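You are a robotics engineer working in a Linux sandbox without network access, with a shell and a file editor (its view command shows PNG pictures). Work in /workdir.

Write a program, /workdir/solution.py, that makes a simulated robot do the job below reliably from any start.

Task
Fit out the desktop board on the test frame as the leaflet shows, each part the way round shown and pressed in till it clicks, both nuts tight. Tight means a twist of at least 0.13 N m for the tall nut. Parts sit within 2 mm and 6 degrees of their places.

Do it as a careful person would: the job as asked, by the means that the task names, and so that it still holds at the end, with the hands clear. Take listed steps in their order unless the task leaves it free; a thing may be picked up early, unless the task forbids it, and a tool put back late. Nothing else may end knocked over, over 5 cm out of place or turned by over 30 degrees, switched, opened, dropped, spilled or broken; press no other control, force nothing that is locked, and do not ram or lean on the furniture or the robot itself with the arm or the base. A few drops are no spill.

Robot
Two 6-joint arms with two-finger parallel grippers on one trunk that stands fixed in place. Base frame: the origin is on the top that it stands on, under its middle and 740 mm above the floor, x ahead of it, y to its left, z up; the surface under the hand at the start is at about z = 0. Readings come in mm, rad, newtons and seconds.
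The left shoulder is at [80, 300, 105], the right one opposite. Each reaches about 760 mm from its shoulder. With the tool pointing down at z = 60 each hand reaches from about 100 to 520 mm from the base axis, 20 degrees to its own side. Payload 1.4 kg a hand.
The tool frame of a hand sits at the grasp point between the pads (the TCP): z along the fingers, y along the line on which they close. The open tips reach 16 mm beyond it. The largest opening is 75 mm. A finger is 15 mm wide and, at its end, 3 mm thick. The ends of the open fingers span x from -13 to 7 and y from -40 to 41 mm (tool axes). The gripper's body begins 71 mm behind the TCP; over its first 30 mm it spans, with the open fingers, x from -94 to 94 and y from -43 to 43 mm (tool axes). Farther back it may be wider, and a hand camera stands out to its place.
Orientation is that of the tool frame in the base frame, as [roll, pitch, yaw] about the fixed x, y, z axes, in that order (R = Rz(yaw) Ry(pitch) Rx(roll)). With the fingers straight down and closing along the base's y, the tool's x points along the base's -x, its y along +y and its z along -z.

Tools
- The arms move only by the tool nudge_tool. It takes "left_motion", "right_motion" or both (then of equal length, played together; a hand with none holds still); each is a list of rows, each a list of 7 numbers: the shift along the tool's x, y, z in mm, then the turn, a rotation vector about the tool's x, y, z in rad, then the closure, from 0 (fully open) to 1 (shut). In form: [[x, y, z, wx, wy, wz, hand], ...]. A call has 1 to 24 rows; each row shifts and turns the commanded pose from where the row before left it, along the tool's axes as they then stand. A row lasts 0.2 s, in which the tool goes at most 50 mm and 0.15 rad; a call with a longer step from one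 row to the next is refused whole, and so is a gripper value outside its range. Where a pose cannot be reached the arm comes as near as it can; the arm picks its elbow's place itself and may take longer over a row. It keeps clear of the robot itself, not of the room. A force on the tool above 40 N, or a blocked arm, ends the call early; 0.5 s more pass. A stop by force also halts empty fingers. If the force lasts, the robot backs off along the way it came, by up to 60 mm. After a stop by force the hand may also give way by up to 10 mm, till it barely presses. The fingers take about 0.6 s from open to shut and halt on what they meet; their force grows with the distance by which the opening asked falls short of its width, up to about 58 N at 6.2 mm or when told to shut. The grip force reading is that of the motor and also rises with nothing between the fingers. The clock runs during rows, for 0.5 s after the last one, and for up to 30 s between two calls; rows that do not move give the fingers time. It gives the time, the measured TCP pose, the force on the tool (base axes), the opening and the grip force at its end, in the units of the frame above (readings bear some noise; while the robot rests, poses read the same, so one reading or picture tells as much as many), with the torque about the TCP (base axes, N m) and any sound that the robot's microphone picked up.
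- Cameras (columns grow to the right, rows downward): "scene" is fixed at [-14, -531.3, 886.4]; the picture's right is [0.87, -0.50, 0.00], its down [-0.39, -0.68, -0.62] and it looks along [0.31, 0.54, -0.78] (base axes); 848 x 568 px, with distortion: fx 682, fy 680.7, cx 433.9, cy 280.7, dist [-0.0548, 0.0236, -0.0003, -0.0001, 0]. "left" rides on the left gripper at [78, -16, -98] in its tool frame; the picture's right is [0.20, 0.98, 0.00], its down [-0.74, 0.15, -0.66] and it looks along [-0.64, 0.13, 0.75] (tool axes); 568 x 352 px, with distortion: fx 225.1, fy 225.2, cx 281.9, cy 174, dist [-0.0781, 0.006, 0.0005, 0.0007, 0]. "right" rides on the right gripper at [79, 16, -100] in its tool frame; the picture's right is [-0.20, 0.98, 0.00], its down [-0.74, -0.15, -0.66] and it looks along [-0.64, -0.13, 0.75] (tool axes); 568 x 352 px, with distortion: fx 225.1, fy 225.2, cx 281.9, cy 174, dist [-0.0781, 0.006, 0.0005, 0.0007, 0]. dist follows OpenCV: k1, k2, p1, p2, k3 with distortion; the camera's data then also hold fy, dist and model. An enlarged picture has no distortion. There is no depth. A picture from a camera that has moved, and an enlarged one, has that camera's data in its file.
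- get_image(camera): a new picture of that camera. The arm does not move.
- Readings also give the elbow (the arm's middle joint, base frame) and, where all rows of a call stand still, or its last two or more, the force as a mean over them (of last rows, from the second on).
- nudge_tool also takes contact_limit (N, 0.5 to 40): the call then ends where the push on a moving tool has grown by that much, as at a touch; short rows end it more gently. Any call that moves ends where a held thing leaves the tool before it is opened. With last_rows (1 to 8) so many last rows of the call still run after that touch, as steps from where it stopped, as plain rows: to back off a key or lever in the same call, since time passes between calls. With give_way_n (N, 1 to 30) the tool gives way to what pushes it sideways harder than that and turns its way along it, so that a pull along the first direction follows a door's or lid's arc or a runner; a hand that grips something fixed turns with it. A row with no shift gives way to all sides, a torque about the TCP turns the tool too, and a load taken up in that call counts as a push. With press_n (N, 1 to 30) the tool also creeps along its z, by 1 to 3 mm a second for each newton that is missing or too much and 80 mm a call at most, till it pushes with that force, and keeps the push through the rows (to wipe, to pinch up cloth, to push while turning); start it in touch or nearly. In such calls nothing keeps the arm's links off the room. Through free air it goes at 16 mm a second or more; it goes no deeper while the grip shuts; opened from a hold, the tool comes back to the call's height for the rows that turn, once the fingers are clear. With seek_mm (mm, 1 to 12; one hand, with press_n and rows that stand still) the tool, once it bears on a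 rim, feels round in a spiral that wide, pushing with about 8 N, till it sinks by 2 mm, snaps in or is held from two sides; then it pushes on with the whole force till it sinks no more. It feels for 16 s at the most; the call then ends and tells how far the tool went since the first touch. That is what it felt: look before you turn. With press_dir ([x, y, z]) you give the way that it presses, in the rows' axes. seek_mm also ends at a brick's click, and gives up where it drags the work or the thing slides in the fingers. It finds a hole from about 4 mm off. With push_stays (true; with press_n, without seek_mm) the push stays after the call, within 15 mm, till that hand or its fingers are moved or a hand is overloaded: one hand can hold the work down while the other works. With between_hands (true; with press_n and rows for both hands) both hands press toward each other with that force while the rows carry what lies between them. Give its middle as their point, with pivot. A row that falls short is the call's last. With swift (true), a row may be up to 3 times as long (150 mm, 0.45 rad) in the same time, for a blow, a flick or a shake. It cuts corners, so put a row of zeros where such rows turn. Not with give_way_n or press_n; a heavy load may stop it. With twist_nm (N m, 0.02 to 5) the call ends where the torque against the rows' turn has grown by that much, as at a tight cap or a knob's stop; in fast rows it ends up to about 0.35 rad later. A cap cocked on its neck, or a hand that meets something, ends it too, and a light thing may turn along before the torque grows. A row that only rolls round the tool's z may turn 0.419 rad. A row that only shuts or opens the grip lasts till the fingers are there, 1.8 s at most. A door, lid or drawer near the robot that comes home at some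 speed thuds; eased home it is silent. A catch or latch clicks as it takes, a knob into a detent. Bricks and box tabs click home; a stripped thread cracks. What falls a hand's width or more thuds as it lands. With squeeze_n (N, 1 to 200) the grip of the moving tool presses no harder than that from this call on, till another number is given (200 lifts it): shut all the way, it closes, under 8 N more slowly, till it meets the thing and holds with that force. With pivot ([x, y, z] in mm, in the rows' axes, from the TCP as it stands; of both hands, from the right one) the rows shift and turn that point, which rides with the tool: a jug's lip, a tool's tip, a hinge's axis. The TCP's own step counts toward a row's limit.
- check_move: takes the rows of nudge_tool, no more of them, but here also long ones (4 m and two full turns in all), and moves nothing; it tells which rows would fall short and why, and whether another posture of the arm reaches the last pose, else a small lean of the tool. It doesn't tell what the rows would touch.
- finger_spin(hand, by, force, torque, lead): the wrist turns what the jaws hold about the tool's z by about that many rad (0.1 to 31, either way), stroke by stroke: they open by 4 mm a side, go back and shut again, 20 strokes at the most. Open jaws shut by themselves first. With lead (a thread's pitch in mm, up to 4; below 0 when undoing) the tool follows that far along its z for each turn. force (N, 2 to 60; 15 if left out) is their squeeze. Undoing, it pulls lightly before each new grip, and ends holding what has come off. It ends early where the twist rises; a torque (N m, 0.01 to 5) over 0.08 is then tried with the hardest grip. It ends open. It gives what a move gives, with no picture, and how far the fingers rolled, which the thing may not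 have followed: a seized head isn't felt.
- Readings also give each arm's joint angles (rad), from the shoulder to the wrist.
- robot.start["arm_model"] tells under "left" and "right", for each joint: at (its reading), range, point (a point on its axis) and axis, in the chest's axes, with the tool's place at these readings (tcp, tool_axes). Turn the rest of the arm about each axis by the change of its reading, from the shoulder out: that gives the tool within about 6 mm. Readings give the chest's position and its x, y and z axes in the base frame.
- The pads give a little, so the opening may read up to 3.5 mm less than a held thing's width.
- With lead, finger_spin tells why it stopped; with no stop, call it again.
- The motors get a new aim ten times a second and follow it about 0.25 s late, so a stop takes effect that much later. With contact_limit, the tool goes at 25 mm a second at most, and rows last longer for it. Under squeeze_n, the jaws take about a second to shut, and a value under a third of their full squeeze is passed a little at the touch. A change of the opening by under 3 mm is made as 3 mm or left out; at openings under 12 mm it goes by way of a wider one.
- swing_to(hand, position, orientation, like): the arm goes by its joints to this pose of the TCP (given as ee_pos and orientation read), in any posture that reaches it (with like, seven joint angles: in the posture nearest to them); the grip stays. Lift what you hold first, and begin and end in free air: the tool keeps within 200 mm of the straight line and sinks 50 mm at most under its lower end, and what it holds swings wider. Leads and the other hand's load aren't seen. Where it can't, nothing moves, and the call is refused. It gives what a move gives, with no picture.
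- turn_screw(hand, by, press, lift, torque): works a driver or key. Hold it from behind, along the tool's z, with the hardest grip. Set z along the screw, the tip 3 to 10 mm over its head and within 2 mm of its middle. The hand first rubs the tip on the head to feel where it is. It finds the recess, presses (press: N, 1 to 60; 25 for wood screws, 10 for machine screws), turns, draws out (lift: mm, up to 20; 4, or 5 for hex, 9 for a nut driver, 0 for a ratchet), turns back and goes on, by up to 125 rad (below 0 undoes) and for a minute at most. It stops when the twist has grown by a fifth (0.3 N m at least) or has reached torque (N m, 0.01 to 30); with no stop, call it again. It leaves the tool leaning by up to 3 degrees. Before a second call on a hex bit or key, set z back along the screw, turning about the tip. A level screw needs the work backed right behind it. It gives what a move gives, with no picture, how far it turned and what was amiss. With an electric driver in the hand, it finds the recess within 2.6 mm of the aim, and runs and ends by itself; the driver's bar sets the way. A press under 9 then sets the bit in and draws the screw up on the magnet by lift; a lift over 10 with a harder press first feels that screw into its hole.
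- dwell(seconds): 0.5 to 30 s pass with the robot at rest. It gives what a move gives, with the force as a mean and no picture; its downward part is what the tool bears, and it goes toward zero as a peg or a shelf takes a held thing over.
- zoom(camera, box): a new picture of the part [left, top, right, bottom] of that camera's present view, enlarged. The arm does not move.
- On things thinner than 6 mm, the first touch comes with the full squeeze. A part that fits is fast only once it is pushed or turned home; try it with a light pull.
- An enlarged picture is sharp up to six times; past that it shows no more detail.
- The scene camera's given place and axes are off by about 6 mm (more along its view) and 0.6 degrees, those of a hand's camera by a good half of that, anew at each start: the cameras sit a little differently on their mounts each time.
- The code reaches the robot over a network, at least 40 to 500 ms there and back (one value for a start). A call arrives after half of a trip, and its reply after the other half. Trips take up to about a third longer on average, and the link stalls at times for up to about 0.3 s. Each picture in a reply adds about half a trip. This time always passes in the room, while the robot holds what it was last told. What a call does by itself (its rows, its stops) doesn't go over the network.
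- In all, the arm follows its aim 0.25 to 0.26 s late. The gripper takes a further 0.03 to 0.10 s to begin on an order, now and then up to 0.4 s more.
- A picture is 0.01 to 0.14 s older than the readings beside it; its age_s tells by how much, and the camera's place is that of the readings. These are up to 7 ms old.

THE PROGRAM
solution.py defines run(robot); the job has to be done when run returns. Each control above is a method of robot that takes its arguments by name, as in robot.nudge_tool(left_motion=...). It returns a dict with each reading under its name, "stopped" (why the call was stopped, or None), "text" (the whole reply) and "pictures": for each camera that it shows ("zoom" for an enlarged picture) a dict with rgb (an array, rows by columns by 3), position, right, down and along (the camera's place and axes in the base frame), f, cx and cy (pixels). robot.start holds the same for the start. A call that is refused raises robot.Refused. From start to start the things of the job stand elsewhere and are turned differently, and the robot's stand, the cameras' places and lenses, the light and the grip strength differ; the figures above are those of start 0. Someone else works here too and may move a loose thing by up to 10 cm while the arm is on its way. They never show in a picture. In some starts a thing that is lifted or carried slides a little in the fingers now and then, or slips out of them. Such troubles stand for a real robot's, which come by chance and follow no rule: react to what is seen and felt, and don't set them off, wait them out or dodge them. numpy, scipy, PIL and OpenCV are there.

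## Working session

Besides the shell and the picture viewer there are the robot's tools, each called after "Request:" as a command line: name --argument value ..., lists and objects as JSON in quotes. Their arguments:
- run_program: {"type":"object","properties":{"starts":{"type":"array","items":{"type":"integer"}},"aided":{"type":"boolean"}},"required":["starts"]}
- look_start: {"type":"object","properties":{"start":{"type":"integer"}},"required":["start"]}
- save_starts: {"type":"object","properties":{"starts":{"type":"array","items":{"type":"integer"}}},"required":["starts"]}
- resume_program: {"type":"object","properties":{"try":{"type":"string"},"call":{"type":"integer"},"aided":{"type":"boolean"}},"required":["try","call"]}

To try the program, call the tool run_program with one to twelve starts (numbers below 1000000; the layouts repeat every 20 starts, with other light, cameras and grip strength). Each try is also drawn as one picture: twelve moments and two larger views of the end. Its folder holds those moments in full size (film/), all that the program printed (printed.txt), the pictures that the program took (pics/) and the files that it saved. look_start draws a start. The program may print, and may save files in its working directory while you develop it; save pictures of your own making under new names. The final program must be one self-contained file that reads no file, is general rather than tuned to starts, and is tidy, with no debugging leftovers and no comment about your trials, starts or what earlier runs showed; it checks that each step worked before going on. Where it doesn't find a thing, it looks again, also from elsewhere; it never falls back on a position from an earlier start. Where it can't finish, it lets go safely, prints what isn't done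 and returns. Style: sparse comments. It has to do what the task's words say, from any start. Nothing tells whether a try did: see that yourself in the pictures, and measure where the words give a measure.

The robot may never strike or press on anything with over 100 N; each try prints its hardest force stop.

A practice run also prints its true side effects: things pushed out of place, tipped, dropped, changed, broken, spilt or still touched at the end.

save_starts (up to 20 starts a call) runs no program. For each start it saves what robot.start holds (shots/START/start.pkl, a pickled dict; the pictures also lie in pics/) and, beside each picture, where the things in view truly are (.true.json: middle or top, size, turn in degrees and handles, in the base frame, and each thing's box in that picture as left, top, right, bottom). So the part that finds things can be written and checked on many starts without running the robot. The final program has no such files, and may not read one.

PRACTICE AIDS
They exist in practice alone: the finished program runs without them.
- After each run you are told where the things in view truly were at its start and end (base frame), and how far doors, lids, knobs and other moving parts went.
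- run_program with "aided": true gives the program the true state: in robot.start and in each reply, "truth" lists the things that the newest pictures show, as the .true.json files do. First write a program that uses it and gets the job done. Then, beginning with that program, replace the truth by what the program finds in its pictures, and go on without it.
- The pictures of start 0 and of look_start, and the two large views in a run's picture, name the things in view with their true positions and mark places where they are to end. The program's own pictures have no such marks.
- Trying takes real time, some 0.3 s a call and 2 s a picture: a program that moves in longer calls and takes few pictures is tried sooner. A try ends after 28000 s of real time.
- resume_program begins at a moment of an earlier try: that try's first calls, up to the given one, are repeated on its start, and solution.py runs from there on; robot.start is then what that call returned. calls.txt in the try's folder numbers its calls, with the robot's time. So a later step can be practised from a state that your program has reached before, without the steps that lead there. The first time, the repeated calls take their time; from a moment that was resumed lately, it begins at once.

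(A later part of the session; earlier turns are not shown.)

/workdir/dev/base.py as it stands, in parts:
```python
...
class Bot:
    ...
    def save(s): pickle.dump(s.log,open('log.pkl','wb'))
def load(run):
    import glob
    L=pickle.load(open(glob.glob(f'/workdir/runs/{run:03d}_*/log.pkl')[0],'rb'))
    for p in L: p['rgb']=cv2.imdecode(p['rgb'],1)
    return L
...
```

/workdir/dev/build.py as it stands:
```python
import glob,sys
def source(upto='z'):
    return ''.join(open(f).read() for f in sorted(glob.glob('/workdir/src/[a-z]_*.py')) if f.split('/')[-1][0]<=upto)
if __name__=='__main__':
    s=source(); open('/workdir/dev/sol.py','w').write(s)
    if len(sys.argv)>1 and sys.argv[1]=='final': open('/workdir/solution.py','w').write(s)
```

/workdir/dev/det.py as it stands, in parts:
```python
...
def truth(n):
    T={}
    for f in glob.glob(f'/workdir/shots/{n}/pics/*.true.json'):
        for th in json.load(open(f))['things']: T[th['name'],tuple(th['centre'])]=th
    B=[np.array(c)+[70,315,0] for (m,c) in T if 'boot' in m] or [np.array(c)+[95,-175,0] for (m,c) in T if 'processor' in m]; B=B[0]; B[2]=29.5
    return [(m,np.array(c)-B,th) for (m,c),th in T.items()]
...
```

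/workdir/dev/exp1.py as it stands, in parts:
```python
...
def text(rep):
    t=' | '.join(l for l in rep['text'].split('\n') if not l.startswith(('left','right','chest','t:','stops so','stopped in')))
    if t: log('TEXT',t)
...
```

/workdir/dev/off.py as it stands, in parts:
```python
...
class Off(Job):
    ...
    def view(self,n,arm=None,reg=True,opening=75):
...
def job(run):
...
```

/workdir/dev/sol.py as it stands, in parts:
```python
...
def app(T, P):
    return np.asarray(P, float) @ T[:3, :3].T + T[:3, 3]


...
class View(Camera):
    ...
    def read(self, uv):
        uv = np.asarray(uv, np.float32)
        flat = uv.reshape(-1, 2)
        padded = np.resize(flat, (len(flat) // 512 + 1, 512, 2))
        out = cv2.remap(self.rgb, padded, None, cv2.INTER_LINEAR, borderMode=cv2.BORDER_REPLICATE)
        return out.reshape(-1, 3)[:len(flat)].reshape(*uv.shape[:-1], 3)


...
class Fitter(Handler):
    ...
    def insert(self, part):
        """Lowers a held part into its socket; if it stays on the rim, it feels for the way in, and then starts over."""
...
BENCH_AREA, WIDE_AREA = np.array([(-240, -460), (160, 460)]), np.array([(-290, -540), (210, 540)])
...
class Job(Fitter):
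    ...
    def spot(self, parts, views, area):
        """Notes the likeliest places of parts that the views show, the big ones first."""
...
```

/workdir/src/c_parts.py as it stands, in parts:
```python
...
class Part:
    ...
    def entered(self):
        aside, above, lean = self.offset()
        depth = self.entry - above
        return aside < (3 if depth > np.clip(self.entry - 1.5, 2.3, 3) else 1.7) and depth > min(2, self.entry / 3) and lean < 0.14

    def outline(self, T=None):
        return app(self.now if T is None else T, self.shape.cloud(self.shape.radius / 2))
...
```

```bash
cd /workdir; python3 - <<'E'
import sys; sys.path.insert(0,'dev')
s=open('src/c_parts.py').read()
a='''        depth = self.entry - above
        return aside < (3 if depth > np.clip(self.entry - 1.5, 2.3, 3) else 1.7) and depth > min(2, self.entry / 3) and lean < 0.14
'''
b='''        depth = self.entry - above
        play = 3 if depth > np.clip(self.entry - 1.5, 2.3, 3) else 1.7
        return aside < play and depth > min(2, self.entry / 3) and lean < 0.14
'''
assert a in s
open('src/c_parts.py','w').write(s.replace(a,b))
E
python3 dev/build.py; python3 dev/lint.py; cat src/h_survey.py; cat src/g_rig.py; ls /tmp/pr110.pkl; ls runs/032_start110/pics | wc -l; python3 dev/d2.py 032_start110
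```

```text
unused: []
long lines: [] lines 2579


# ---------------------------------------------------------------- calibration and survey

# Targets on an arm's own side: x, y, distance, the way to the camera, and the wrist's roll.
BOARD_LOOKS = ((0, 10, 250, (-0.3, 0.3, 1), -1.3), (0, 0, 220, (-0.9, 0.2, 1), -0.2), (0, 10, 230, (0, 0.9, 1), 1.3))
AREA_LOOKS = ((-140, 80, 270, (0, 0, 1), 0.8), (30, 220, 260, (0, 0, 1), 0.8), (20, 390, 260, (0, 0, 1), 0.8),
              (-130, 410, 250, (0, 0.2, 1), 1.2), (-130, 240, 250, (0.1, 0, 1), -1.2), (-20, 300, 280, (0, 0, 1), -1.2))


class Surveyor(Rig):
    """Learns the arms' errors from pictures of the fingers and the board."""

    def look_down(self, arm, x, y, distance, way, roll):
        way, target = unit(np.array(way) * [1, -arm.side, 1]), np.array([[x, -arm.side * y, 10]])
        self.visit(arm, target, [distance, distance - 45],
                   lambda ways, q: 8 * (1 - ways @ way) + 0.5 * abs(q[:, 5] - roll))
        return target

    def fit_mount(self, arm):
        """Finds the camera's true place on the hand from the fingers' outlines."""
        spread, views, found = np.array([4, 4, 7, 0.006, 0.006, 0.006]), [], []
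        for opening in 30, OPEN:
            self.jaws(arm, opening)
            views.append(self.snap(arm, [154, 110, 414, 271]))
        behind = (TABLE, pose(rx(PI), (0, 0, 200)))
        for depth in -1.3, 0, 1.3:
            x = np.array([0, 0, depth, 0, 0, 0])
            for blur in stages(4, 0.2):
                for view in views:
                    view.C = arm.stated_mount @ step(spread * x)
                edges = [Edges(view, [(view.own[0][0], HERE), behind], 4) for view in views]
                edges = [e.search(2.5 * blur * e.scale) for e in edges]
                x = solve(edges, lambda x: [inv(arm.stated_mount @ step(spread * x))] * len(edges), x, [blur] * 4)[0]
            mount = arm.stated_mount @ step(spread * x)
            found.append((share([e.match(inv(mount)) for e in edges]), depth, mount))
        quality, _, mount = max(found)
        if quality > 0.6:
            arm.mount = mount
        return quality > 0.6

    def register(self, arm, view):
        """Fits a view to the fixtures and lets the arm learn from it."""
        start, doubt, found = view.C, arm.doubt(), []
        edges = Edges(view, [(FIXTURES, HERE)] + self.loose() + view.hidden_by())
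        slid = edges.slide(22 * edges.scale)[::-1] * [1, -1] / view.f
        for turn in (0, 0), slid, (0.04, 0), (-0.04, 0), (0, 0.04), (0, -0.04):
            blur = float(np.sqrt(np.trace(doubt[:3, :3]) + 250 ** 2 * np.trace(doubt[3:, 3:])))
            view.C = start @ pose(rmat([*turn, 0]))
            found.append((*fit_camera(view, 3 * np.linalg.cholesky(doubt), min(0.7 * blur, 8), self.loose()), view.C))
            if found[-1][0] > 0.66:
                break
            doubt = doubt + np.diag(np.repeat([3, 0.01], 3) ** 2)
        quality, covariance, C = max(found, key=lambda f: f[0])
        if quality > 0.56:
            arm.learn(C, covariance)
        view.C = view.rough = C if quality > 0.56 else start
        return quality > 0.56

    def meet_board(self, arm):
        """The first sight of the board, and of the arm's own fingers."""
        for way in (-0.25, 0.1, 1), (-0.2, 0.4, 1), (-0.6, 0.3, 1), (-0.3, -0.1, 1), (0, 0.7, 1):
            self.look_down(arm, 0, 0, 380, way, 0)
            view = self.snap(arm)
            green = view.rgb[greenness(view.rgb) > 0.1]
            if len(green) > 2000:
                arm.gain *= np.float32(np.array(MAT) / np.median(green, 0))
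            if arm.mount is arm.stated_mount and not self.fit_mount(arm):
                continue
            view = self.snap(arm)
            mat = find_mat(view)
            arm.rough_base = inv(mat) @ arm.rough_base
            view.C = arm.tool @ arm.eye
            if norm(mat[:3, 3]) < 45 and self.register(arm, view):
                return
        raise Trouble("the board is not to be seen")

    def follow_board(self):
        """Moves the world frame along with the board, if that has been pushed from its place."""
        arm = min(self.arms, key=lambda arm: bool(arm.load))
        self.park(arm.other)
        self.look_down(arm, 0, 0, 380, (-0.25, 0.1, 1), 0)
        view = self.snap(arm)
        view.C = inv(find_mat(view)) @ view.C
        quality = fit_camera(view, np.diag(np.repeat([6, 0.02], 3)), 6, self.loose())[0]
        move = view.C @ inv(arm.tool @ arm.eye)
        move = pose(rz(rvec(move)[2]), move[:3, 3] * [1, 1, 0])
        if quality > 0.56 and np.any(gap(move, HERE) > np.array([4, 0.025])):
            for arm in self.arms:
                arm.rough_base = move @ arm.rough_base
                arm.sightings = [(q, move @ C, white) for q, C, white in arm.sightings]

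    def survey(self, arm, looks):
        views = []
        for look in looks:
            with suppress(Trouble):
                views.append(self.shoot(arm, self.look_down(arm, *look), 125))
                self.register(arm, views[-1])
        return views

    def calibrate(self):
        views = []
        self.park(self.right)
        for arm in self.arms:
            self.meet_board(arm)
            if not arm.other.sightings:
                arm.other.rough_base = arm.base
            views += self.survey(arm, BOARD_LOOKS + AREA_LOOKS)
            self.park(arm)
        return views


# ---------------------------------------------------------------- moving and looking

SAFE_Z, MARGIN = 50.0, 10.0
PARKED = np.array([-0.45, 0.05, 1.25, 1.45, PI / 2, 0])


class Trouble(Exception):
    """A step did not work."""


def straight(A, B, stride, turn=0.12):
    n = int(np.max(gap(A, B) / np.array([stride, turn]))) + 1
    return [blend(A, B, (k + 1) / n) for k in range(n)]


def outlooks():
    """Ways from a target to the camera, and camera turns that show it clear of the fingers, ahead or to a side."""
    k = np.arange(150)
    height, around = 1 - 0.85 * k / len(k), 2.4 * k
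    ways = np.c_[np.sqrt(1 - height ** 2) * np.cos(around), np.sqrt(1 - height ** 2) * np.sin(around), height]
    local = np.array([rz(roll) @ swing((aside, -0.42, 1), EZ) for aside in (0, -0.6, 0.6)
                      for roll in np.arange(14) * PI / 7])
    return np.repeat(ways, len(local), 0), np.concatenate([swing(EZ, -way) @ local for way in ways])


WAYS, OUTLOOKS = outlooks()


class Rig:
    """The robot's controls, with collision-checked moves."""

    def __init__(self, robot):
        self.robot, self.things, self.chance = robot, [], np.random.default_rng(0)
        self.left, self.right = self.arms = Arm("left", robot.start), Arm("right", robot.start)
        self.left.other, self.right.other = self.right, self.left
        self.current = None

    def call(self, control, **arguments):
        try:
            reply = getattr(self.robot, control)(**arguments)
        except self.robot.Refused as refusal:
            raise Trouble(f"{control} was refused: {refusal}") from refusal
        if "left_ee_pos" in reply:
            for arm in self.arms:
                arm.take(reply)
        for sound in re.findall("snap|click|pop", str(reply.get("heard"))):
            if self.current:
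                self.current.clicks = 0 if sound == "pop" else self.current.clicks + 1
        for arm in self.arms:
            gone = arm.name + "_motion" in arguments and "left the tool" in str(reply.get("stopped"))
            if arm.load and arm.closure == 1 and (gone or arm.opening < arm.load.grip.empty):
                part = self.release(arm)
                part.lost = not part.planted
                raise Trouble(f"the {part.name} has slipped out of the fingers")
        for distance, turn in re.findall(r"short by ([\d.]+) mm and ([\d.]+) rad", reply.get("text", "")):
            if float(distance) > 1.5 or float(turn) > 0.015:
                raise Trouble("an arm cannot go on")
        return reply

    @staticmethod
    def release(arm):
        part = arm.load
        part.T, part.holder, arm.load = part.T if part.planted else part.now, None, None
        return part

    def loose(self, *but):
        return [(t.shape, t.T) for t in self.things if t.T is not None and not (t.holder or t.lost or t in but)]

    def scene(self, *but):
        """What the arms keep clear of; the backdrop gives way a little to a part that lies at its foot."""
        part = self.current
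        give = np.clip(part.outline(part.T)[:, 0].max() + 12 - BACKDROP.low[0], 0, 25) if part and part.T is not None else 0
        return [(FIXTURES, HERE), (TABLE, HERE), (BACKDROP, shift(give * EX)), (STAND, self.left.base)] + self.loose(*but)

    @staticmethod
    def posture(arm, q=None):
        return Posture(arm, arm.q if q is None else q, arm.opening, arm.load and (arm.load.shape, inv(arm.load.grip.G)))

    def play(self, arm, path, **options):
        """Moves through joint readings, one row each."""
        poses = [arm.reading]
        for T in chain(arm.side, np.array(path))[-1]:
            poses += straight(poses[-1], T, 49, 0.148)
        rows = [[*map(float, twist(inv(A) @ B)), arm.closure] for A, B in zip(poses, poses[1:])]
        for i in range(0, len(rows), 24):
            reply = self.call("nudge_tool", **{arm.name + "_motion": rows[i:i + 24]}, **options)
            if reply["stopped"]:
                if options:
                    break
                raise Trouble(f"the {arm.name} arm was {reply['stopped']}")
        return reply

    def follow(self, arm, poses, **options):
        path = arm.joints(np.array(poses))
        if not np.all((path > JOINT_LOW) & (path < JOINT_HIGH)):
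            raise Trouble(f"the {arm.name} arm cannot go straight there")
        return self.play(arm, path, **options)

    def line(self, arm, T, stride=25.0, **options):
        return self.follow(arm, straight(arm.tool, T, stride), **options)

    def descend(self, arm, T):
        """Comes down on T from above, so that the joints' friction leaves the same lag each time."""
        top = shift(0, 0, 8) @ T
        return self.follow(arm, [*straight(arm.tool, top, 6), top, *straight(top, T, 1.5)])

    def press(self, arm, force, rows, sway=0 * EX, **options):
        """Creeps straight down till the hand pushes with a force, and sways by up to two steps; the push stays."""
        lower = chain(arm.side, arm.joints(shift(0, 0, -5) @ arm.tool))[-1]
        steps = np.outer(np.resize([1, 1, -1, -1, -1, -1, 1, 1], rows), sway @ arm.tool[:3, :3]).tolist()
        return self.call("nudge_tool", **{arm.name + "_motion": [[*s, 0, 0, 0, arm.closure] for s in steps]}, press_n=force,
                         press_dir=unit(app(inv(arm.reading), lower[:3, 3])).tolist(), **options)

    def jaws(self, arm, opening, **options):
        arm.closure = float(np.clip(1 - opening / OPEN, 0, 1))
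        return self.call("nudge_tool", **{arm.name + "_motion": [[0, 0, 0, 0, 0, 0, arm.closure]]}, **options)

    @staticmethod
    def divide(arm, corners, stride, turn):
        """Joint readings along a way through corners, in steps of at most stride mm and turn rad."""
        fine = np.vstack([np.linspace(a, b, 40) for a, b in zip(corners, corners[1:])])
        T = chain(arm.side, fine)[-1]
        D = inv(T[:-1]) @ T[1:]
        steps = np.maximum(np.linalg.norm(D[:, :3, 3], axis=1) / stride,
                           Rotation.from_matrix(D[:, :3, :3]).magnitude() / turn)
        along = np.r_[0, np.cumsum(steps)]
        marks = np.linspace(0, along[-1], int(along[-1]) + 2)
        return np.array([np.interp(marks, along, q) for q in fine.T]).T

    def passable(self, arm, goal):
        """A test of postures on a way to the readings goal: the farther from its ends, the more room they need."""
        scene, other, ends = self.scene(), self.posture(arm.other), np.array([arm.q, goal])
        shunned = np.reshape(arm.shunned, (-1, 6))
        berths = np.minimum(0.7 * cdist(ends, shunned).min(0), 0.25)

        def survey(q):
            posture = self.posture(arm, q)
            return posture.tool, np.array([min(posture.room(scene, MARGIN), posture.apart(other, MARGIN)),
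                                           posture.cloud[:, 2].min(), leeway(q).min()])

        def test(q):
            if leeway(q).min() < -0.1 or np.any(np.linalg.norm(shunned - q, axis=1) < berths):
                return False
            tool, rooms = survey(q)
            needs = [at_end - [2, 6, 0.02] + np.max(gap(tool, T) / np.array([10, 0.08])) * np.array([0.6, 3.5, 0.01])
                     for T, at_end in surveys]
            return np.all(rooms >= np.min([*needs, [MARGIN, SAFE_Z, 0.04]], 0))

        surveys = [survey(q) for q in ends]
        return test

    @staticmethod
    def low_ways(arm, goal):
        """Simple ways to the readings goal, first those that carry a load lowest."""
        t = np.linspace(0, 1, 7)[:, None]
        T = arm.tool_at(arm.q + t * (goal - arm.q))
        ways, own = [(T[:, 2, 3].max() - 15, [arm.q, goal])], T[:, :3, 3]
        line = own[0] + t * (own[-1] - own[0])
        for arch, track in itertools.product((0, 20, 45, 75), (line, np.c_[own[:, :2], line[:, 2]])):
            P = track + arch * (4 * t * (1 - t)) ** 0.5 * EZ
            corners = arm.joints(pose(T[:, :3, :3], P)[1:-1])
            if np.all(np.isfinite(corners)):
                ways.append((P[:, 2].max() + 0.1 * arch, [arm.q, *corners, goal]))
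        return [corners for _, corners in sorted(ways, key=lambda way: way[0])]

    def route(self, arm, goal):
        """Corners of a free way to the readings goal, or None. Two trees of ways grow from its ends till they meet."""
        test, trees, middle = self.passable(arm, goal), ([[arm.q]], [[goal]]), (arm.q + goal) / 2

        def free(a, b):
            path = self.divide(arm, [a, b], 10, 0.08)
            return all(test(path[k]) for k in sorted(range(1, len(path) - 1), key=lambda k: -(k & -k)))

        def vias():
            for by in 40, 80, 140:
                yield from (arm.joints(shift(0, 0, by) @ arm.tool_at(q)) for q in (middle, goal, arm.q))
                yield from (arm.joints(arm.tool_at(q) @ shift(0, 0, -by)) for q in (goal, arm.q))
            for k in range(500):
                node = trees[k % 2][self.chance.integers(len(trees[k % 2]))][-1]
                centre = node + self.chance.uniform(0, 1) ** 2 * ((middle, PARKED, middle)[k % 3] - node)
                yield centre + self.chance.normal(0, self.chance.uniform(0.05, 0.45), 6)

        def link(tree, via):
            ways = sorted(tree[1:], key=lambda way: norm(way[-1] - via))[:2]
            way = next((way for way in [tree[0], *ways] if free(way[-1], via)), None)
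            if way:
                tree.append(way + [via])
            return way

        for corners in self.low_ways(arm, goal) if arm.load else [[arm.q, goal]]:
            if all(map(test, corners[1:-1])) and all(map(free, corners, corners[1:])):
                return corners
        ceiling = max(arm.tool_at(q)[2, 3] for q in (arm.q, goal)) + 45 if arm.load else np.inf
        for tried, via in enumerate(vias()):
            if np.all(np.isfinite(via)) and arm.tool_at(via)[2, 3] < ceiling + tried and test(via):
                there, back = (link(tree, via) for tree in trees)
                if there and back:
                    corners = there + [via] + back[::-1]
                    for k in range(len(corners) - 2, 0, -1):
                        if free(corners[k - 1], corners[k + 1]):
                            del corners[k]
                    return corners
        return None

    def travel(self, arm, goal, corners=None):
        """Takes an arm to the readings goal; if it is held up, it backs off and shuns that place."""
        if not np.all(np.isfinite(goal)):
            raise Trouble(f"the {arm.name} arm cannot reach there")
        corners = corners or self.route(arm, goal)
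        if not corners:
            arm.shunned.append(goal)
            raise Trouble(f"no free way for the {arm.name} arm")
        path, arm.fix = self.divide(arm, corners, 45, 0.14), HERE
        try:
            self.play(arm, path[1:])
        except Trouble:
            arm.shunned += [arm.q, goal]
            if reached := np.linalg.norm(path - arm.q, axis=1).argmin():
                self.play(arm, path[reached - 1::-1][:3])
            raise

    def park(self, arm):
        """Takes an arm out of the other one's way."""
        if np.max(abs(PARKED - arm.q)[:3]) > 0.15:
            self.travel(arm, PARKED)

    def visit(self, arm, points, distances, cost, but=(), later=None):
        """Takes the camera to the best viewpoint with a free way, also clear of the other arm's later readings."""
        others = [self.posture(arm.other, q) for q in (later, None)]
        for _ in range(4):
            goal = self.viewpoint(arm, points, distances, cost, but, others)
            if corners := self.route(arm, goal):
                return self.travel(arm, goal, corners)
            arm.shunned += [goal] * 2
        raise Trouble(f"the {arm.name} camera finds no way to look")

    def viewpoint(self, arm, points, distances, cost, but, others):
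        """Readings from which the camera sees the points, by least cost(directions to the camera, readings)."""
        centre = (points.min(0) + points.max(0)) / 2
        C = np.concatenate([pose(OUTLOOKS, centre + d * WAYS) for d in distances])
        q, ways = arm.joints(C @ inv(arm.eye)), np.tile(WAYS, (len(distances), 1))
        total = arm.strain(q) + cost(ways, q) + 0.15 * np.max(abs(q - arm.q), 1) + 2 * np.sum(ways * C[:, :3, 2], 1)
        total += np.repeat(0.25 * np.arange(len(distances)), len(OUTLOOKS))
        scene, other, best = self.scene(), others[0], (np.inf, None)
        cover, unseen = self.loose(*but) + [(FIXTURES, HERE)] + other.shapes[:1], {}
        order = np.argsort(np.nan_to_num(total, nan=np.inf, posinf=np.inf))[:min(np.isfinite(total).sum(), 4000)]
        for k in order[self.roughly_free(arm, q[order], other)][:700]:
            if total[k] >= best[0]:
                break
            place = tuple(C[k, :3, 3])
            if place not in unseen:
                unseen[place] = 3 * hidden(C[k], points, cover, other.balls, Posture.LINK)
            if total[k] + unseen[place] < best[0]:
                posture = self.posture(arm, q[k])
                if (posture.cloud[:, 2].min() > 25 and posture.room(scene, 18) >= 18
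                        and all(posture.apart(other, 18) >= 18 for other in others)):
                    best = total[k] + unseen[place], k
        if best[1] is None:
            raise Trouble(f"the {arm.name} camera finds no place to look from")
        return q[best[1]]

    @staticmethod
    def roughly_free(arm, q, other):
        """A quick test of many postures against the bench and the other arm."""
        tools, cloud = arm.tool_at(q), hand_cloud(arm.side, arm.opening)
        corners = cloud[np.unique(np.argmax(cloud @ Rotation.random(60, 0).apply(EZ).T, 0))]
        corners = corners @ np.swapaxes(tools[:, :3, :3], 1, 2) + tools[:, None, :3, 3]
        free, hand, links = corners[..., 2].min(1) > 25, cKDTree(other.cloud), cKDTree(other.balls)
        for P, size in (corners, 0), (arm.balls(q)[:, 6:], Posture.LINK + 5):
            for tree, least in (hand, size + 23), (links, size + Posture.LINK + 23):
                free &= tree.query(P, distance_upper_bound=least)[0].min(1) >= least
        return free

    def snap(self, arm, box=None, stand=None):
        """A picture from the arm's camera, of the box if given."""
        if box is None:
            picture = self.call("get_image", camera=arm.name)["pictures"][arm.name]
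        else:
            picture = self.call("zoom", camera=arm.name, box=[int(round(b)) for b in box])["pictures"]["zoom"]
        view = View(picture, arm.tool @ arm.eye, arm.gain)
        view.arm, view.stand = arm, stand or view.stand
        view.own = [(hand_model(arm.side, round(2 * arm.opening) / 2, True), inv(arm.eye))]
        view.others = [(hand_model(arm.other.side, round(arm.other.opening)), arm.other.tool)]
        return view

    def shoot(self, arm, points, spare=8.0, stand=None):
        """A picture enlarged on the points, with spare mm around them."""
        lens, P = arm.lens, app(inv(arm.tool @ arm.eye), points)
        P[:, 2] = np.maximum(P[:, 2], 0.6 * np.hypot(P[:, 0], P[:, 1]))
        K = np.array([[lens["f"], 0, lens["cx"]], [0, lens["f"], lens["cy"]], [0, 0, 1]])
        size = np.array(lens["rgb"].shape[1::-1], float)
        uv = cv2.projectPoints(P, np.zeros(3), np.zeros(3), K, np.array(lens["dist"], float))[0][:, 0]
        pad = spare * lens["f"] / P[:, 2].mean()
        low, high = np.clip(uv.min(0) - pad, 0, size), np.clip(uv.max(0) + pad, 0, size)
        half = size / 2 * np.clip(np.max((high - low) / size), 1 / 6, 0.95)
        centre = np.clip((low + high) / 2, half, size - half)
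        return self.snap(arm, [*(centre - half), *(centre + half)], stand)
/tmp/pr110.pkl
2948
110 52s nut 0.64(e0.82c0.62)#2/0.49 nut 0.56(e0.74c0.57)#13/0.49 bee 0.59(e0.87c0.46)#1/0.32
```

```bash
cd /workdir; cat > /tmp/w110.py <<'E'
import sys,json; sys.path.insert(0,'/workdir/dev')
import off
from det import *
from pairs import ray
r=off.job('032_start110')
ns=sorted(r.files)
# list zoom pictures with wide boxes (f small)
rows=[]
for n in ns:
    if n<400: continue
    p=json.load(open(r.files[n]))
    rows.append((n,'zoom' in r.files[n],p['f'],np.round(p['position'])))
runs=[];cur=[]
for n,z,f,pos in rows:
    if z and f<300: cur.append(n)
    else:
        if len(cur)>=4: runs.append(cur)
        cur=[]
for c in runs: print(len(c),c[0],c[-1])
print(truth(10))
E
python3 /tmp/w110.py
```

```text
4 447 455
4 495 502
5 596 609
4 697 704
5 727 736
5 868 877
4 1063 1070
5 1139 1148
4 1281 1288
5 2385 2394
4 2494 2501
5 2522 2531
4 2580 2587
5 2654 2663
5 2778 2788
4 2834 2841
4 2910 2917
5 3174 3183
5 3293 3302
[('desktop processor', array([-95. , 175. , -11.5]), {'name': 'desktop processor', 'centre': [260.0, 175.0, 18.0], 'size': [38.0, 38.0, 4.0], 'yaw': -90.0, 'tilt': 0, 'foot_top_z': [16.0, 20.0]}), ('finned cooler', array([ 85. , 200. ,  -4.5]), {'name': 'finned cooler', 'centre': [440.0, 200.0, 25.0], 'size': [94.0, 54.0, 34.0], 'yaw': -90.0, 'tilt': 0, 'foot_top_z': [8.0, 42.0], 'box': [139, 60, 235, 145]}), ('tall nut', array([-168. ,  194. ,  -22.5]), {'name': 'tall nut', 'centre': [187.0, 194.0, 7.0], 'size': [17.0, 17.0, 44.0], 'yaw': -30.0, 'tilt': 85, 'foot_top_z': [-6.0, 20.0]}), ('tall nut', array([-143. ,   47. ,  -16.5]), {'name': 'tall nut', 'centre': [212.0, 47.0, 13.0], 'size': [17.0, 17.0, 44.0], 'yaw': -101.0, 'tilt': 90, 'foot_top_z': [2.0, 24.0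]}), ('cooler fan', array([ 85. , 315. , -13.5]), {'name': 'cooler fan', 'centre': [440.0, 315.0, 16.0], 'size': [50.0, 50.0, 15.0], 'yaw': -90.0, 'tilt': 0, 'foot_top_z': [8.0, 23.0], 'box': [265, 105, 324, 162]}), ('red memory stick', array([ 15. , 250. ,  -5.5]), {'name': 'red memory stick', 'centre': [370.0, 250.0, 24.0], 'size': [133.0, 7.0, 32.0], 'yaw': -90.0, 'tilt': 0, 'foot_top_z': [8.0, 40.0], 'box': [158, 13, 327, 86]}), ('red memory stick', array([-35. , 250. ,  -5.5]), {'name': 'red memory stick', 'centre': [320.0, 250.0, 24.0], 'size': [133.0, 7.0, 32.0], 'yaw': -90.0, 'tilt': 0, 'foot_top_z': [8.0, 40.0], 'box': [231, -32, 358, 19]}), ('graphics card', array([-115. , -200. ,  -13.5]), {'name': 'graphics card', 'centre': [240.0, -200.0, 16.0], 'size': [17.0, 141.0, 68.0], 'yaw': -180.0, 'tilt': 90, 'foot_top_z': [6.0, 25.0]}), ('red test card', array([  58. , -250. ,    6.5]), {'name': 'red test card', 'centre': [413.0, -250.0, 36.0], 'size': [8.0, 56.0, 56.0], 'yaw': -90.0, 'tilt': 4, 'foot_top_z': [8.0, 64.0]}), ('power module', array([ -26. , -279. ,  -15.5]), {'name': 'power module', 'centre': [329.0, -279.0, 14.0], 'size': [11.0, 52.0, 38.0], 'yaw': -144.0, 'tilt': 90, 'foot_top_z': [8.0, 19.0]}), ('beeper', array([-124. , -299. ,  -15.5]), {'name': 'beeper', 'centre': [231.0, -299.0, 14.0], 'size': [12.0, 12.0, 23.0], 'yaw': 70.0, 'tilt': 90, 'foot_top_z': [7.0, 21.0]}), ('yellow boot stick', array([ -70. , -315. ,    2.5]), {'name': 'yellow boot stick', 'centre': [285.0, -315.0, 32.0], 'size': [18.0, 9.0, 48.0], 'yaw': -90.0, 'tilt': 0, 'foot_top_z': [8.0, 56.0]}), ('rumpled work t-shirt', array([ 237. , -207. ,   14.5]), {'name': 'rumpled work t-shirt', 'centre': [592.0, -207.0, 44.0], 'corners': [[502.0, -136.0, 3.0], [527.0, -355.0, 7.0], [677.0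, -308.0, 2.0], [655.0, -132.0, 61.0]], 'top_z': 144.0, 'own_corners': [[498.0, -215.0, 3.0], [602.0, -189.0, 2.0], [511.0, -336.0, 12.0], [523.0, -148.0, 1.0]], 'lies_open': 0.12, 'neck': [702.0, -239.0, 5.0]}), ('desktop leaflet', array([262. , 194. , 103.5]), {'name': 'desktop leaflet', 'centre': [617.0, 194.0, 133.0], 'size': [420.0, 193.0, 265.0], 'yaw': -87.0, 'tilt': 0, 'foot_top_z': [0.0, 265.0], 'box': [-18, 103, 330, 381]}), ('folded work t-shirt', array([  39. , -589. ,   -0.5]), {'name': 'folded work t-shirt', 'centre': [394.0, -589.0, 29.0], 'size': [286.0, 372.0, 20.0], 'yaw': -89.0, 'tilt': 0, 'foot_top_z': [20.0, 39.0]}), ('folded work t-shirt', array([  56. , -584. ,  -20.5]), {'name': 'folded work t-shirt', 'centre': [411.0, -584.0, 9.0], 'size': [286.0, 372.0, 20.0], 'yaw': -91.0, 'tilt': 0, 'foot_top_z': [-4.0, 22.0]})]
```

```bash
cd /workdir; cat > /tmp/w110b.py <<'E'
import sys,json; sys.path.insert(0,'/workdir/dev')
import off
from det import *
r=off.job('032_start110')
ns=sorted(r.files)
out=[]
for n in ns:
    if not 2290<n<2700: continue
    p=json.load(open(r.files[n]))
    pos=np.array(p['position']); al=np.array(p['along'])
    t=(10-pos[2])/al[2]; tgt=pos+t*al
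    out.append(f"{n}{'z' if 'zoom' in r.files[n] else 'g'} f{p['f']:.0f} {np.round(pos-[355,0,30]).astype(int).tolist()}")
print('; '.join(out))
E
python3 /tmp/w110b.py; cat dev/sheet.py; cat runs/032_start110/calls.txt | wc -l; ls runs/032_start110
```

```text
2291z f1013 [-258, 137, 154]; 2294z f1057 [64, -261, 135]; 2296z f1156 [158, -375, 116]; 2299z f992 [-140, 349, 174]; 2301z f1164 [-246, 142, 159]; 2304z f1206 [-126, -209, 155]; 2306z f1154 [-207, -61, 138]; 2308z f294 [-209, -34, 259]; 2310z f323 [-194, -224, 203]; 2312z f300 [-17, -18, 262]; 2315z f299 [-4, -227, 257]; 2317z f1223 [-180, -182, 148]; 2319z f563 [-131, -49, 106]; 2322z f1246 [-45, 154, 123]; 2325z f1012 [-136, 28, 143]; 2328z f1191 [-124, -205, 157]; 2330z f1252 [-208, -58, 149]; 2332z f533 [-51, -104, 120]; 2334z f711 [38, -49, 138]; 2336z f1057 [-175, -28, 153]; 2338z f941 [-35, -166, 169]; 2340z f958 [-214, -132, 143]; 2342z f930 [-28, -130, 170]; 2344z f696 [50, -14, 124]; 2346z f577 [-61, -61, 98]; 2349z f359 [-46, 70, 254]; 2351z f323 [-146, 43, 171]; 2353z f334 [2, 133, 192]; 2355z f299 [-141, 76, 276]; 2357z f303 [-4, 231, 258]; 2359z f290 [-2, 369, 256]; 2361z f290 [-113, 413, 249]; 2364z f289 [-116, 220, 273]; 2366z f301 [-11, 286, 299]; 2368z f317 [-155, 91, 264]; 2370z f300 [-33, 121, 255]; 2372z f310 [-58, 328, 248]; 2374z f309 [-141, 449, 271]; 2376z f296 [-143, 190, 250]; 2379z f357 [-60, -109, 229]; 2381z f326 [-150, -52, 160]; 2383z f332 [-30, -142, 205]; 2385z f298 [-129, -102, 284]; 2387z f293 [18, -215, 269]; 2389z f299 [16, -386, 272]; 2391z f294 [-116, -454, 262]; 2394z f289 [-111, -255, 254]; 2396z f309 [0, -310, 287]; 2398z f306 [-140, -104, 278]; 2400z f297 [-19, -130, 259]; 2402z f315 [-35, -340, 267]; 2404z f306 [-66, -471, 292]; 2406z f260 [-150, -211, 224]; 2409z f736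 [-112, 283, 119]; 2411z f833 [43, 217, 130]; 2414z f1234 [-128, -208, 155]; 2416z f1228 [-208, -60, 144]; 2419z f714 [77, 199, 110]; 2421z f729 [32, 64, 105]; 2423z f640 [-48, 203, 86]; 2425z f966 [-70, 338, 168]; 2427z f716 [26, 83, 112]; 2429z f649 [85, 40, 107]; 2431z f953 [18, 194, 151]; 2434z f568 [-61, 295, 95]; 2437z f960 [59, -263, 131]; 2439z f1086 [153, -381, 119]; 2443g f225 [-116, 43, 364]; 2445z f291 [-53, 26, 244]; 2447z f360 [-58, 223, 246]; 2449z f295 [126, 58, 285]; 2452z f362 [84, 215, 258]; 2455z f626 [54, -110, 122]; 2457z f884 [48, 58, 176]; 2459z f615 [57, -111, 121]; 2461z f789 [52, 55, 179]; 2463z f618 [54, -118, 121]; 2465z f804 [49, 48, 180]; 2467z f582 [58, -121, 122]; 2469z f820 [52, 46, 178]; 2471z f572 [75, -78, 138]; 2473z f809 [48, 45, 177]; 2476z f607 [8, 281, 109]; 2478z f534 [-37, 149, 100]; 2481z f498 [57, -107, 130]; 2483z f580 [33, 50, 123]; 2486z f369 [-52, 66, 254]; 2488z f321 [-145, 43, 170]; 2490z f335 [5, 133, 193]; 2492z f303 [-143, 80, 277]; 2494z f298 [-10, 228, 256]; 2496z f290 [1, 368, 260]; 2498z f288 [-109, 414, 252]; 2501z f290 [-119, 219, 268]; 2503z f306 [-12, 288, 308]; 2505z f314 [-152, 90, 258]; 2507z f303 [-32, 121, 256]; 2509z f385 [-71, 315, 252]; 2511z f306 [-98, 471, 277]; 2513z f295 [-153, 192, 249]; 2516z f354 [-60, -111, 227]; 2518z f327 [-148, -53, 160]; 2520z f342 [-34, -148, 204]; 2522z f299 [-128, -99, 288]; 2524z f293 [19, -214, 269]; 2526z f295 [16, -383, 269]; 2528z f286 [-111, -457, 262]; 2531z f294 [-115, -252, 255]; 2533z f304 [-3, -314, 288]; 2535z f312 [-135, -103, 275]; 2537z f303 [-21, -130, 266]; 2539z f306 [-36, -337, 260]; 2541z f308 [-66, -472, 295]; 2543z f260 [-152, -211, 222]; 2547z f576 [16, 163, 94]; 2549z f688 [32, 35, 94]; 2551z f651 [29, 202, 81]; 2553z f1086 [19, 307, 174]; 2555z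 f1195 [-28, 139, 140]; 2557z f604 [72, 23, 94]; 2559z f615 [-50, 205, 90]; 2561z f1028 [-34, 341, 168]; 2563z f617 [-1, 206, 92]; 2565z f1012 [18, 341, 167]; 2567z f1008 [-18, 219, 170]; 2569z f558 [-23, 114, 96]; 2572z f1022 [73, -233, 137]; 2574z f1013 [147, -138, 128]; 2578g f225 [-116, 46, 364]; 2580z f291 [-113, 103, 247]; 2582z f293 [-121, 308, 246]; 2584z f293 [76, 95, 276]; 2587z f298 [77, 268, 261]; 2589z f1250 [50, 63, 171]; 2591z f679 [47, 198, 102]; 2593z f698 [-138, 145, 127]; 2595z f957 [18, 151, 156]; 2597z f996 [-55, 286, 155]; 2599z f569 [-95, 119, 90]; 2601z f703 [17, 67, 92]; 2603z f698 [73, 185, 122]; 2605z f580 [-26, 250, 125]; 2608z f586 [-52, 100, 93]; 2610z f593 [-19, 202, 83]; 2612z f1118 [3, 359, 157]; 2614z f589 [1, 109, 88]; 2616z f642 [132, 197, 105]; 2618z f358 [-44, 67, 253]; 2620z f315 [-142, 42, 169]; 2622z f332 [2, 134, 192]; 2624z f300 [-140, 75, 276]; 2626z f361 [-10, 220, 266]; 2628z f302 [-2, 372, 260]; 2630z f282 [-109, 415, 248]; 2633z f290 [-118, 219, 272]; 2635z f302 [-11, 288, 304]; 2637z f312 [-156, 89, 262]; 2639z f372 [-40, 119, 258]; 2641z f378 [-70, 312, 251]; 2643z f312 [-104, 473, 278]; 2645z f298 [-151, 188, 255]; 2648z f360 [-64, -109, 226]; 2650z f323 [-147, -54, 159]; 2652z f340 [-35, -147, 205]; 2654z f298 [-125, -99, 284]; 2656z f297 [16, -213, 275]; 2658z f297 [15, -382, 273]; 2660z f284 [-109, -457, 260]; 2663z f289 [-115, -256, 254]; 2665z f306 [-5, -312, 285]; 2667z f312 [-133, -100, 276]; 2670z f302 [-21, -133, 262]; 2672z f310 [-37, -337, 268]; 2674z f306 [-66, -471, 290]; 2676z f268 [-147, -216, 226]; 2679z f590 [-145, 179, 91]; 2681z f664 [-148, 41, 94]; 2683z f599 [0, 103, 92]; 2685z f996 [15, 240, 168]; 2687z f610 [-53, 127, 105]; 2689z f556 [-40, 281, 107]; 2692z f1187 [-125, -206, 153]; 2694z f1232 [-208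, -60, 143]; 2696z f990 [92, -174, 136]; 2698z f1250 [131, -386, 195]
import sys,glob,os
from PIL import Image,ImageDraw
d,a,b,n=sys.argv[1],int(sys.argv[2]),int(sys.argv[3]),int(sys.argv[4]); cols=int(sys.argv[5]) if len(sys.argv)>5 else 8
fs=sorted(((int(os.path.basename(f).split('_')[0]),f) for f in glob.glob(f'runs/{d}/pics/*.png')))
fs=[x for x in fs if a<=x[0]<=b]; fs=[fs[int(i*len(fs)/n)] for i in range(n)] if len(fs)>n else fs
W=1280//cols;H=W*352//568
m=Image.new('RGB',(W*cols,H*((len(fs)+cols-1)//cols)))
for k,(i,f) in enumerate(fs):
    im=Image.open(f).convert('RGB').resize((W,H),Image.LANCZOS); ImageDraw.Draw(im).text((2,2),str(i),fill='yellow'); m.paste(im,(k%cols*W,k//cols*H))
m.save('/tmp/a.png')
3264
calls.txt
film
film.png
pics
printed.txt
solution.py
```

```bash
cd /workdir; cat > /tmp/w110c.py <<'E'
import sys,json; sys.path.insert(0,'/workdir/dev')
import off
from det import *
r=off.job('032_start110')
r.spot(r.things,r.views,BENCH_AREA)
ns=sorted(r.files)
L=[n for n in ns if 2349<=n<=2376]; R=[n for n in ns if 2379<=n<=2406]
for p in r.things[:9]: p.T=p.seat.copy(); p.planted=p.done=True
views=[r.view(n,r.left) for n in L]+[r.view(n,r.right) for n in R]
print([v and v.reg for v in views])
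views=[v for v in views if v]
for v in views: v.rgb=v.rgb.astype(np.float32)
b=r.things[9]; r.current=b
seen={}; s0=sol.search
def s1(part,*a): seen[part]=F=s0(part,*a); return F
sol.search=s1
t=time.time()
r.spot(r.things[9:],views,WIDE_AREA); print(time.time()-t)
for p in r.things[9:]:
    print(p.name,[app(T,p.shape.centre).round().tolist() for T in [p.T]+p.guesses])
for f in sorted(seen[b],key=lambda f:-f.quality)[:12]: print('   ',app(f.T,b.shape.centre).round(),f'q{f.quality:.2f} e{f.edges:.2f} c{f.colours:.2f} #{seen[b].index(f)}')
E
python3 /tmp/w110c.py; python3 dev/sheet.py 032_start110 2385 2406 9 3
```

```text
[np.True_, np.True_, np.True_, np.False_, np.True_, np.True_, np.True_, np.True_, np.True_, np.False_, np.True_, np.True_, np.True_, np.False_, np.True_, np.True_, np.True_, np.True_, np.True_, np.True_, np.True_, np.True_, np.True_, np.True_, np.True_, np.True_, np.True_, np.True_]
61.486974477767944
beeper [[162.0, -247.0, -18.0], [162.0, -249.0, -21.0], [162.0, -249.0, -20.0], [170.0, -240.0, -18.0], [161.0, -249.0, -18.0], [-105.0, -104.0, -10.0], [87.0, 119.0, -11.0]]
graphics card [[-127.0, -337.0, -12.0], [-126.0, -314.0, -18.0], [-126.0, -321.0, -10.0], [-128.0, -350.0, -15.0], [-11.0, 249.0, -10.0], [-10.0, 255.0, -6.0], [-125.0, -336.0, -21.0]]
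test card [[58.0, -250.0, 2.0]]
    [ 162. -247.  -18.] q0.35 e0.60 c0.35 #2
    [ 162. -249.  -21.] q0.33 e0.57 c0.34 #13
    [ 162. -249.  -20.] q0.33 e0.56 c0.35 #7
    [ 170. -240.  -18.] q0.30 e0.54 c0.38 #18
    [ 161. -249.  -18.] q0.30 e0.58 c0.34 #26
    [-105. -104.  -10.] q0.27 e0.48 c0.30 #8
    [ 87. 119. -11.] q0.26 e0.50 c0.26 #17
    [-105. -104.   -9.] q0.25 e0.46 c0.30 #19
    [ 85. 120. -10.] q0.25 e0.54 c0.22 #48
    [-106. -104.  -10.] q0.25 e0.46 c0.28 #1
    [-106. -104.  -10.] q0.25 e0.46 c0.28 #53
    [-34. 306. -15.] q0.25 e0.61 c0.21 #3
```

View /tmp/a.png

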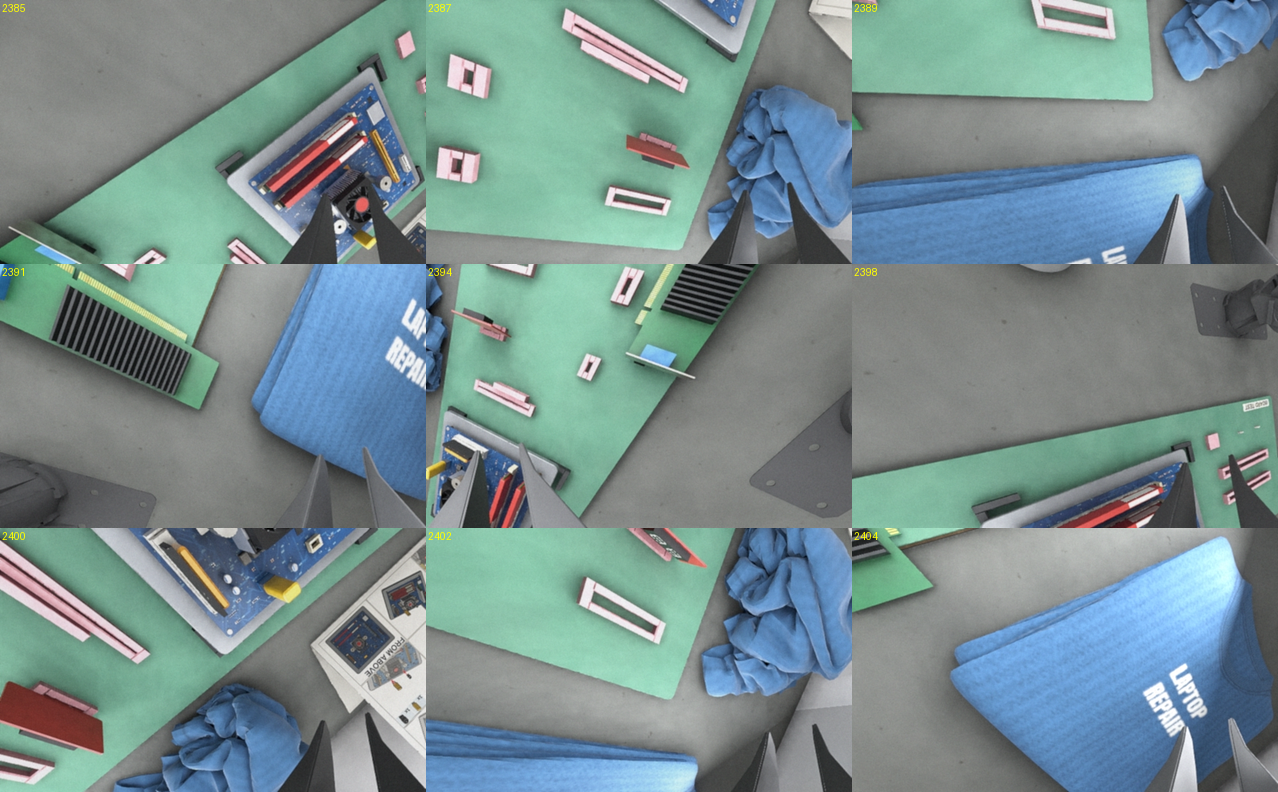

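```bash
cd /workdir; cat > /tmp/w110d.py <<'E'
import sys,json,glob,os
import numpy as np
from PIL import Image,ImageDraw
fs=sorted((int(os.path.basename(f).split('_')[0]),f) for f in glob.glob('runs/032_start110/pics/*.json'))
sel=[]
for n,f in fs:
    if n==0: continue
    p=json.load(open(f)); pos=np.array(p['position'])-[355,0,30]; al=np.array(p['along'])
    P=np.array([-124,-270,-15.])-pos
    z=P@al
    if z<=0: continue
    u=p['f']*(P@np.array(p['right']))/z+p['cx']; v=p['f']*(P@np.array(p['down']))/z+p['cy']
    if 60<u<508 and 40<v<312 and p['f']<420: sel.append((n,f))
print([n for n,f in sel])
keep=[];last=-100
for n,f in sel:
    if n-last>40: keep.append((n,f)); last=n
keep=keep[:16]
cols=4;W=320;H=198
m=Image.new('RGB',(W*cols,H*((len(keep)+cols-1)//cols)))
for k,(i,f) in enumerate(keep):
    im=Image.open(f[:-5]+'.png').convert('RGB').resize((W,H),Image.LANCZOS); ImageDraw.Draw(im).text((2,2),str(i),fill='yellow'); m.paste(im,(k%cols*W,k//cols*H))
m.save('/tmp/a.png')
E
python3 /tmp/w110d.py; grep -n "look_under" -A10 runs/032_start110/solution.py | head -50; grep -n "def lodgings" -A32 src/i_plan.py
```

```text
[68, 70, 191, 197, 202, 207, 212, 218, 506, 534, 536, 547, 589, 591, 596, 602, 604, 606, 609, 708, 736, 738, 748, 877, 879, 889, 985, 1012, 1014, 1025, 1121, 1148, 1150, 1160, 1260, 1288, 1290, 1300, 1418, 1438, 1445, 1447, 1457, 1806, 1811, 1816, 1821, 1826, 1831, 1836, 1841, 1846, 1894, 1896, 1901, 1906, 1911, 1916, 1925, 1965, 2000, 2032, 2034, 2039, 2044, 2049, 2055, 2060, 2065, 2074, 2315, 2368, 2394, 2396, 2406, 2505, 2531, 2533, 2543, 2637, 2663, 2665, 2676, 2719, 2761, 2788, 2790, 2800, 2890, 2917, 2919, 2929, 2974, 3023, 3042, 3049, 3051, 3061, 3106, 3157, 3183, 3185, 3195, 3228, 3274, 3302, 3304, 3314]
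2289:    def look_under(self, part):
2290-        """Moves the lying card that is likeliest to hide a part, and searches where it lay."""
2291-        cards = [card for card in self.things if card.shape.radius > max(part.shape.radius, 35) and card.T is not None
2292-                 and abs(card.T[2, 2]) < 0.7 and card.source is None and not card.planted]
2293-        if cards:
2294-            card = min(cards, key=lambda c: part.T is not None and clearance(part.outline(), [(c.shape, c.T)], 900))
2295-            if self.confirm(card, DOUBTFUL) and self.move_aside(card):
2296-                part.T = card.source @ shift(card.shape.centre)
2297-                self.look_near(part)
2298-
2299-    def confirm(self, part, enough):
--
2317:        for look, enough in ((self.look_near, 0.62), (self.look_everywhere, DOUBTFUL), (self.look_under, DOUBTFUL),
2318:                             (self.look_under, DOUBTFUL)):
2319-            look(part)
2320-            if self.confirm(part, enough):
2321-                return
2322-        raise Trouble(f"the {part.name} is not to be found")
2323-
2324-    def neighbours(self, part):
2325-        """The loose parts that lie on a part, and those that lie near it."""
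2326-        P, others = app(part.T, part.shape.cloud(part.shape.radius / 6)), []
2327-        for other in self.things:
2328-            if other.T is not None and not (other is part or other.done or other.lost):
153:    def lodgings(self, arm, part, grip):
154-        """Poses in which a hand can lay a part on a free place of the mat: the handiest first, aslant if need be."""
155-        rests = (np.array(part.rests)[:, None] @ part.twins[:, :3, :3]).reshape(-1, 3, 3)
156-        rests = rests[np.argsort(rests[:, 2] @ grip.G[:3, 2], kind="stable")[:4]]
157-        places, scene = plane((-130, -350), (111, 351), 20, MAT_Z).reshape(-1, 1, 3), self.scene(part)
158-        taken = self.loose(part) + [(HOLDERS, HERE), (part.shape, part.source)]
159-        others = cKDTree(np.vstack([app(T, shape.cloud(6)) for shape, T in taken])[:, :2])
160-        for slant in 0, 0.5, 1:
161-            R = np.array([rmat(slant * unit(np.cross(EZ, rest @ grip.G[:3, 2]))) @ rest for rest in rests])
162-            R = (rz(np.arange(12) * PI / 6)[:, None] @ R).reshape(-1, 3, 3)
163-            P = (part.outline(HERE) - part.shape.centre) @ np.swapaxes(R, 1, 2)
164-            T = pose(R, places - R @ part.shape.centre - P[..., 2].min(1)[:, None] * EZ).reshape(-1, 4, 4)
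165-            room = others.query((places[:, None] + P)[..., :2], distance_upper_bound=25)[0].min(-1).ravel()
166-            tools = T @ grip.G
167-            cost = (arm.strain(arm.joints(tools)) + 2 * tools[:, 2, 2] - np.minimum(room, 25) / 10
168-                    + np.hypot(T[:, 0, 3] + 20, abs(T[:, 1, 3]) - 230) / 150)
169-            cost = np.where((room > 7 + 8 * slant) & (abs(T[:, 1, 3]) > 140) & np.isfinite(cost), cost, np.inf)
170-            yield from (T[k] for k in np.argsort(cost)[:150]
171-                        if cost[k] < np.inf and self.access(arm, part, T[k], grip, scene, True)[1])
```

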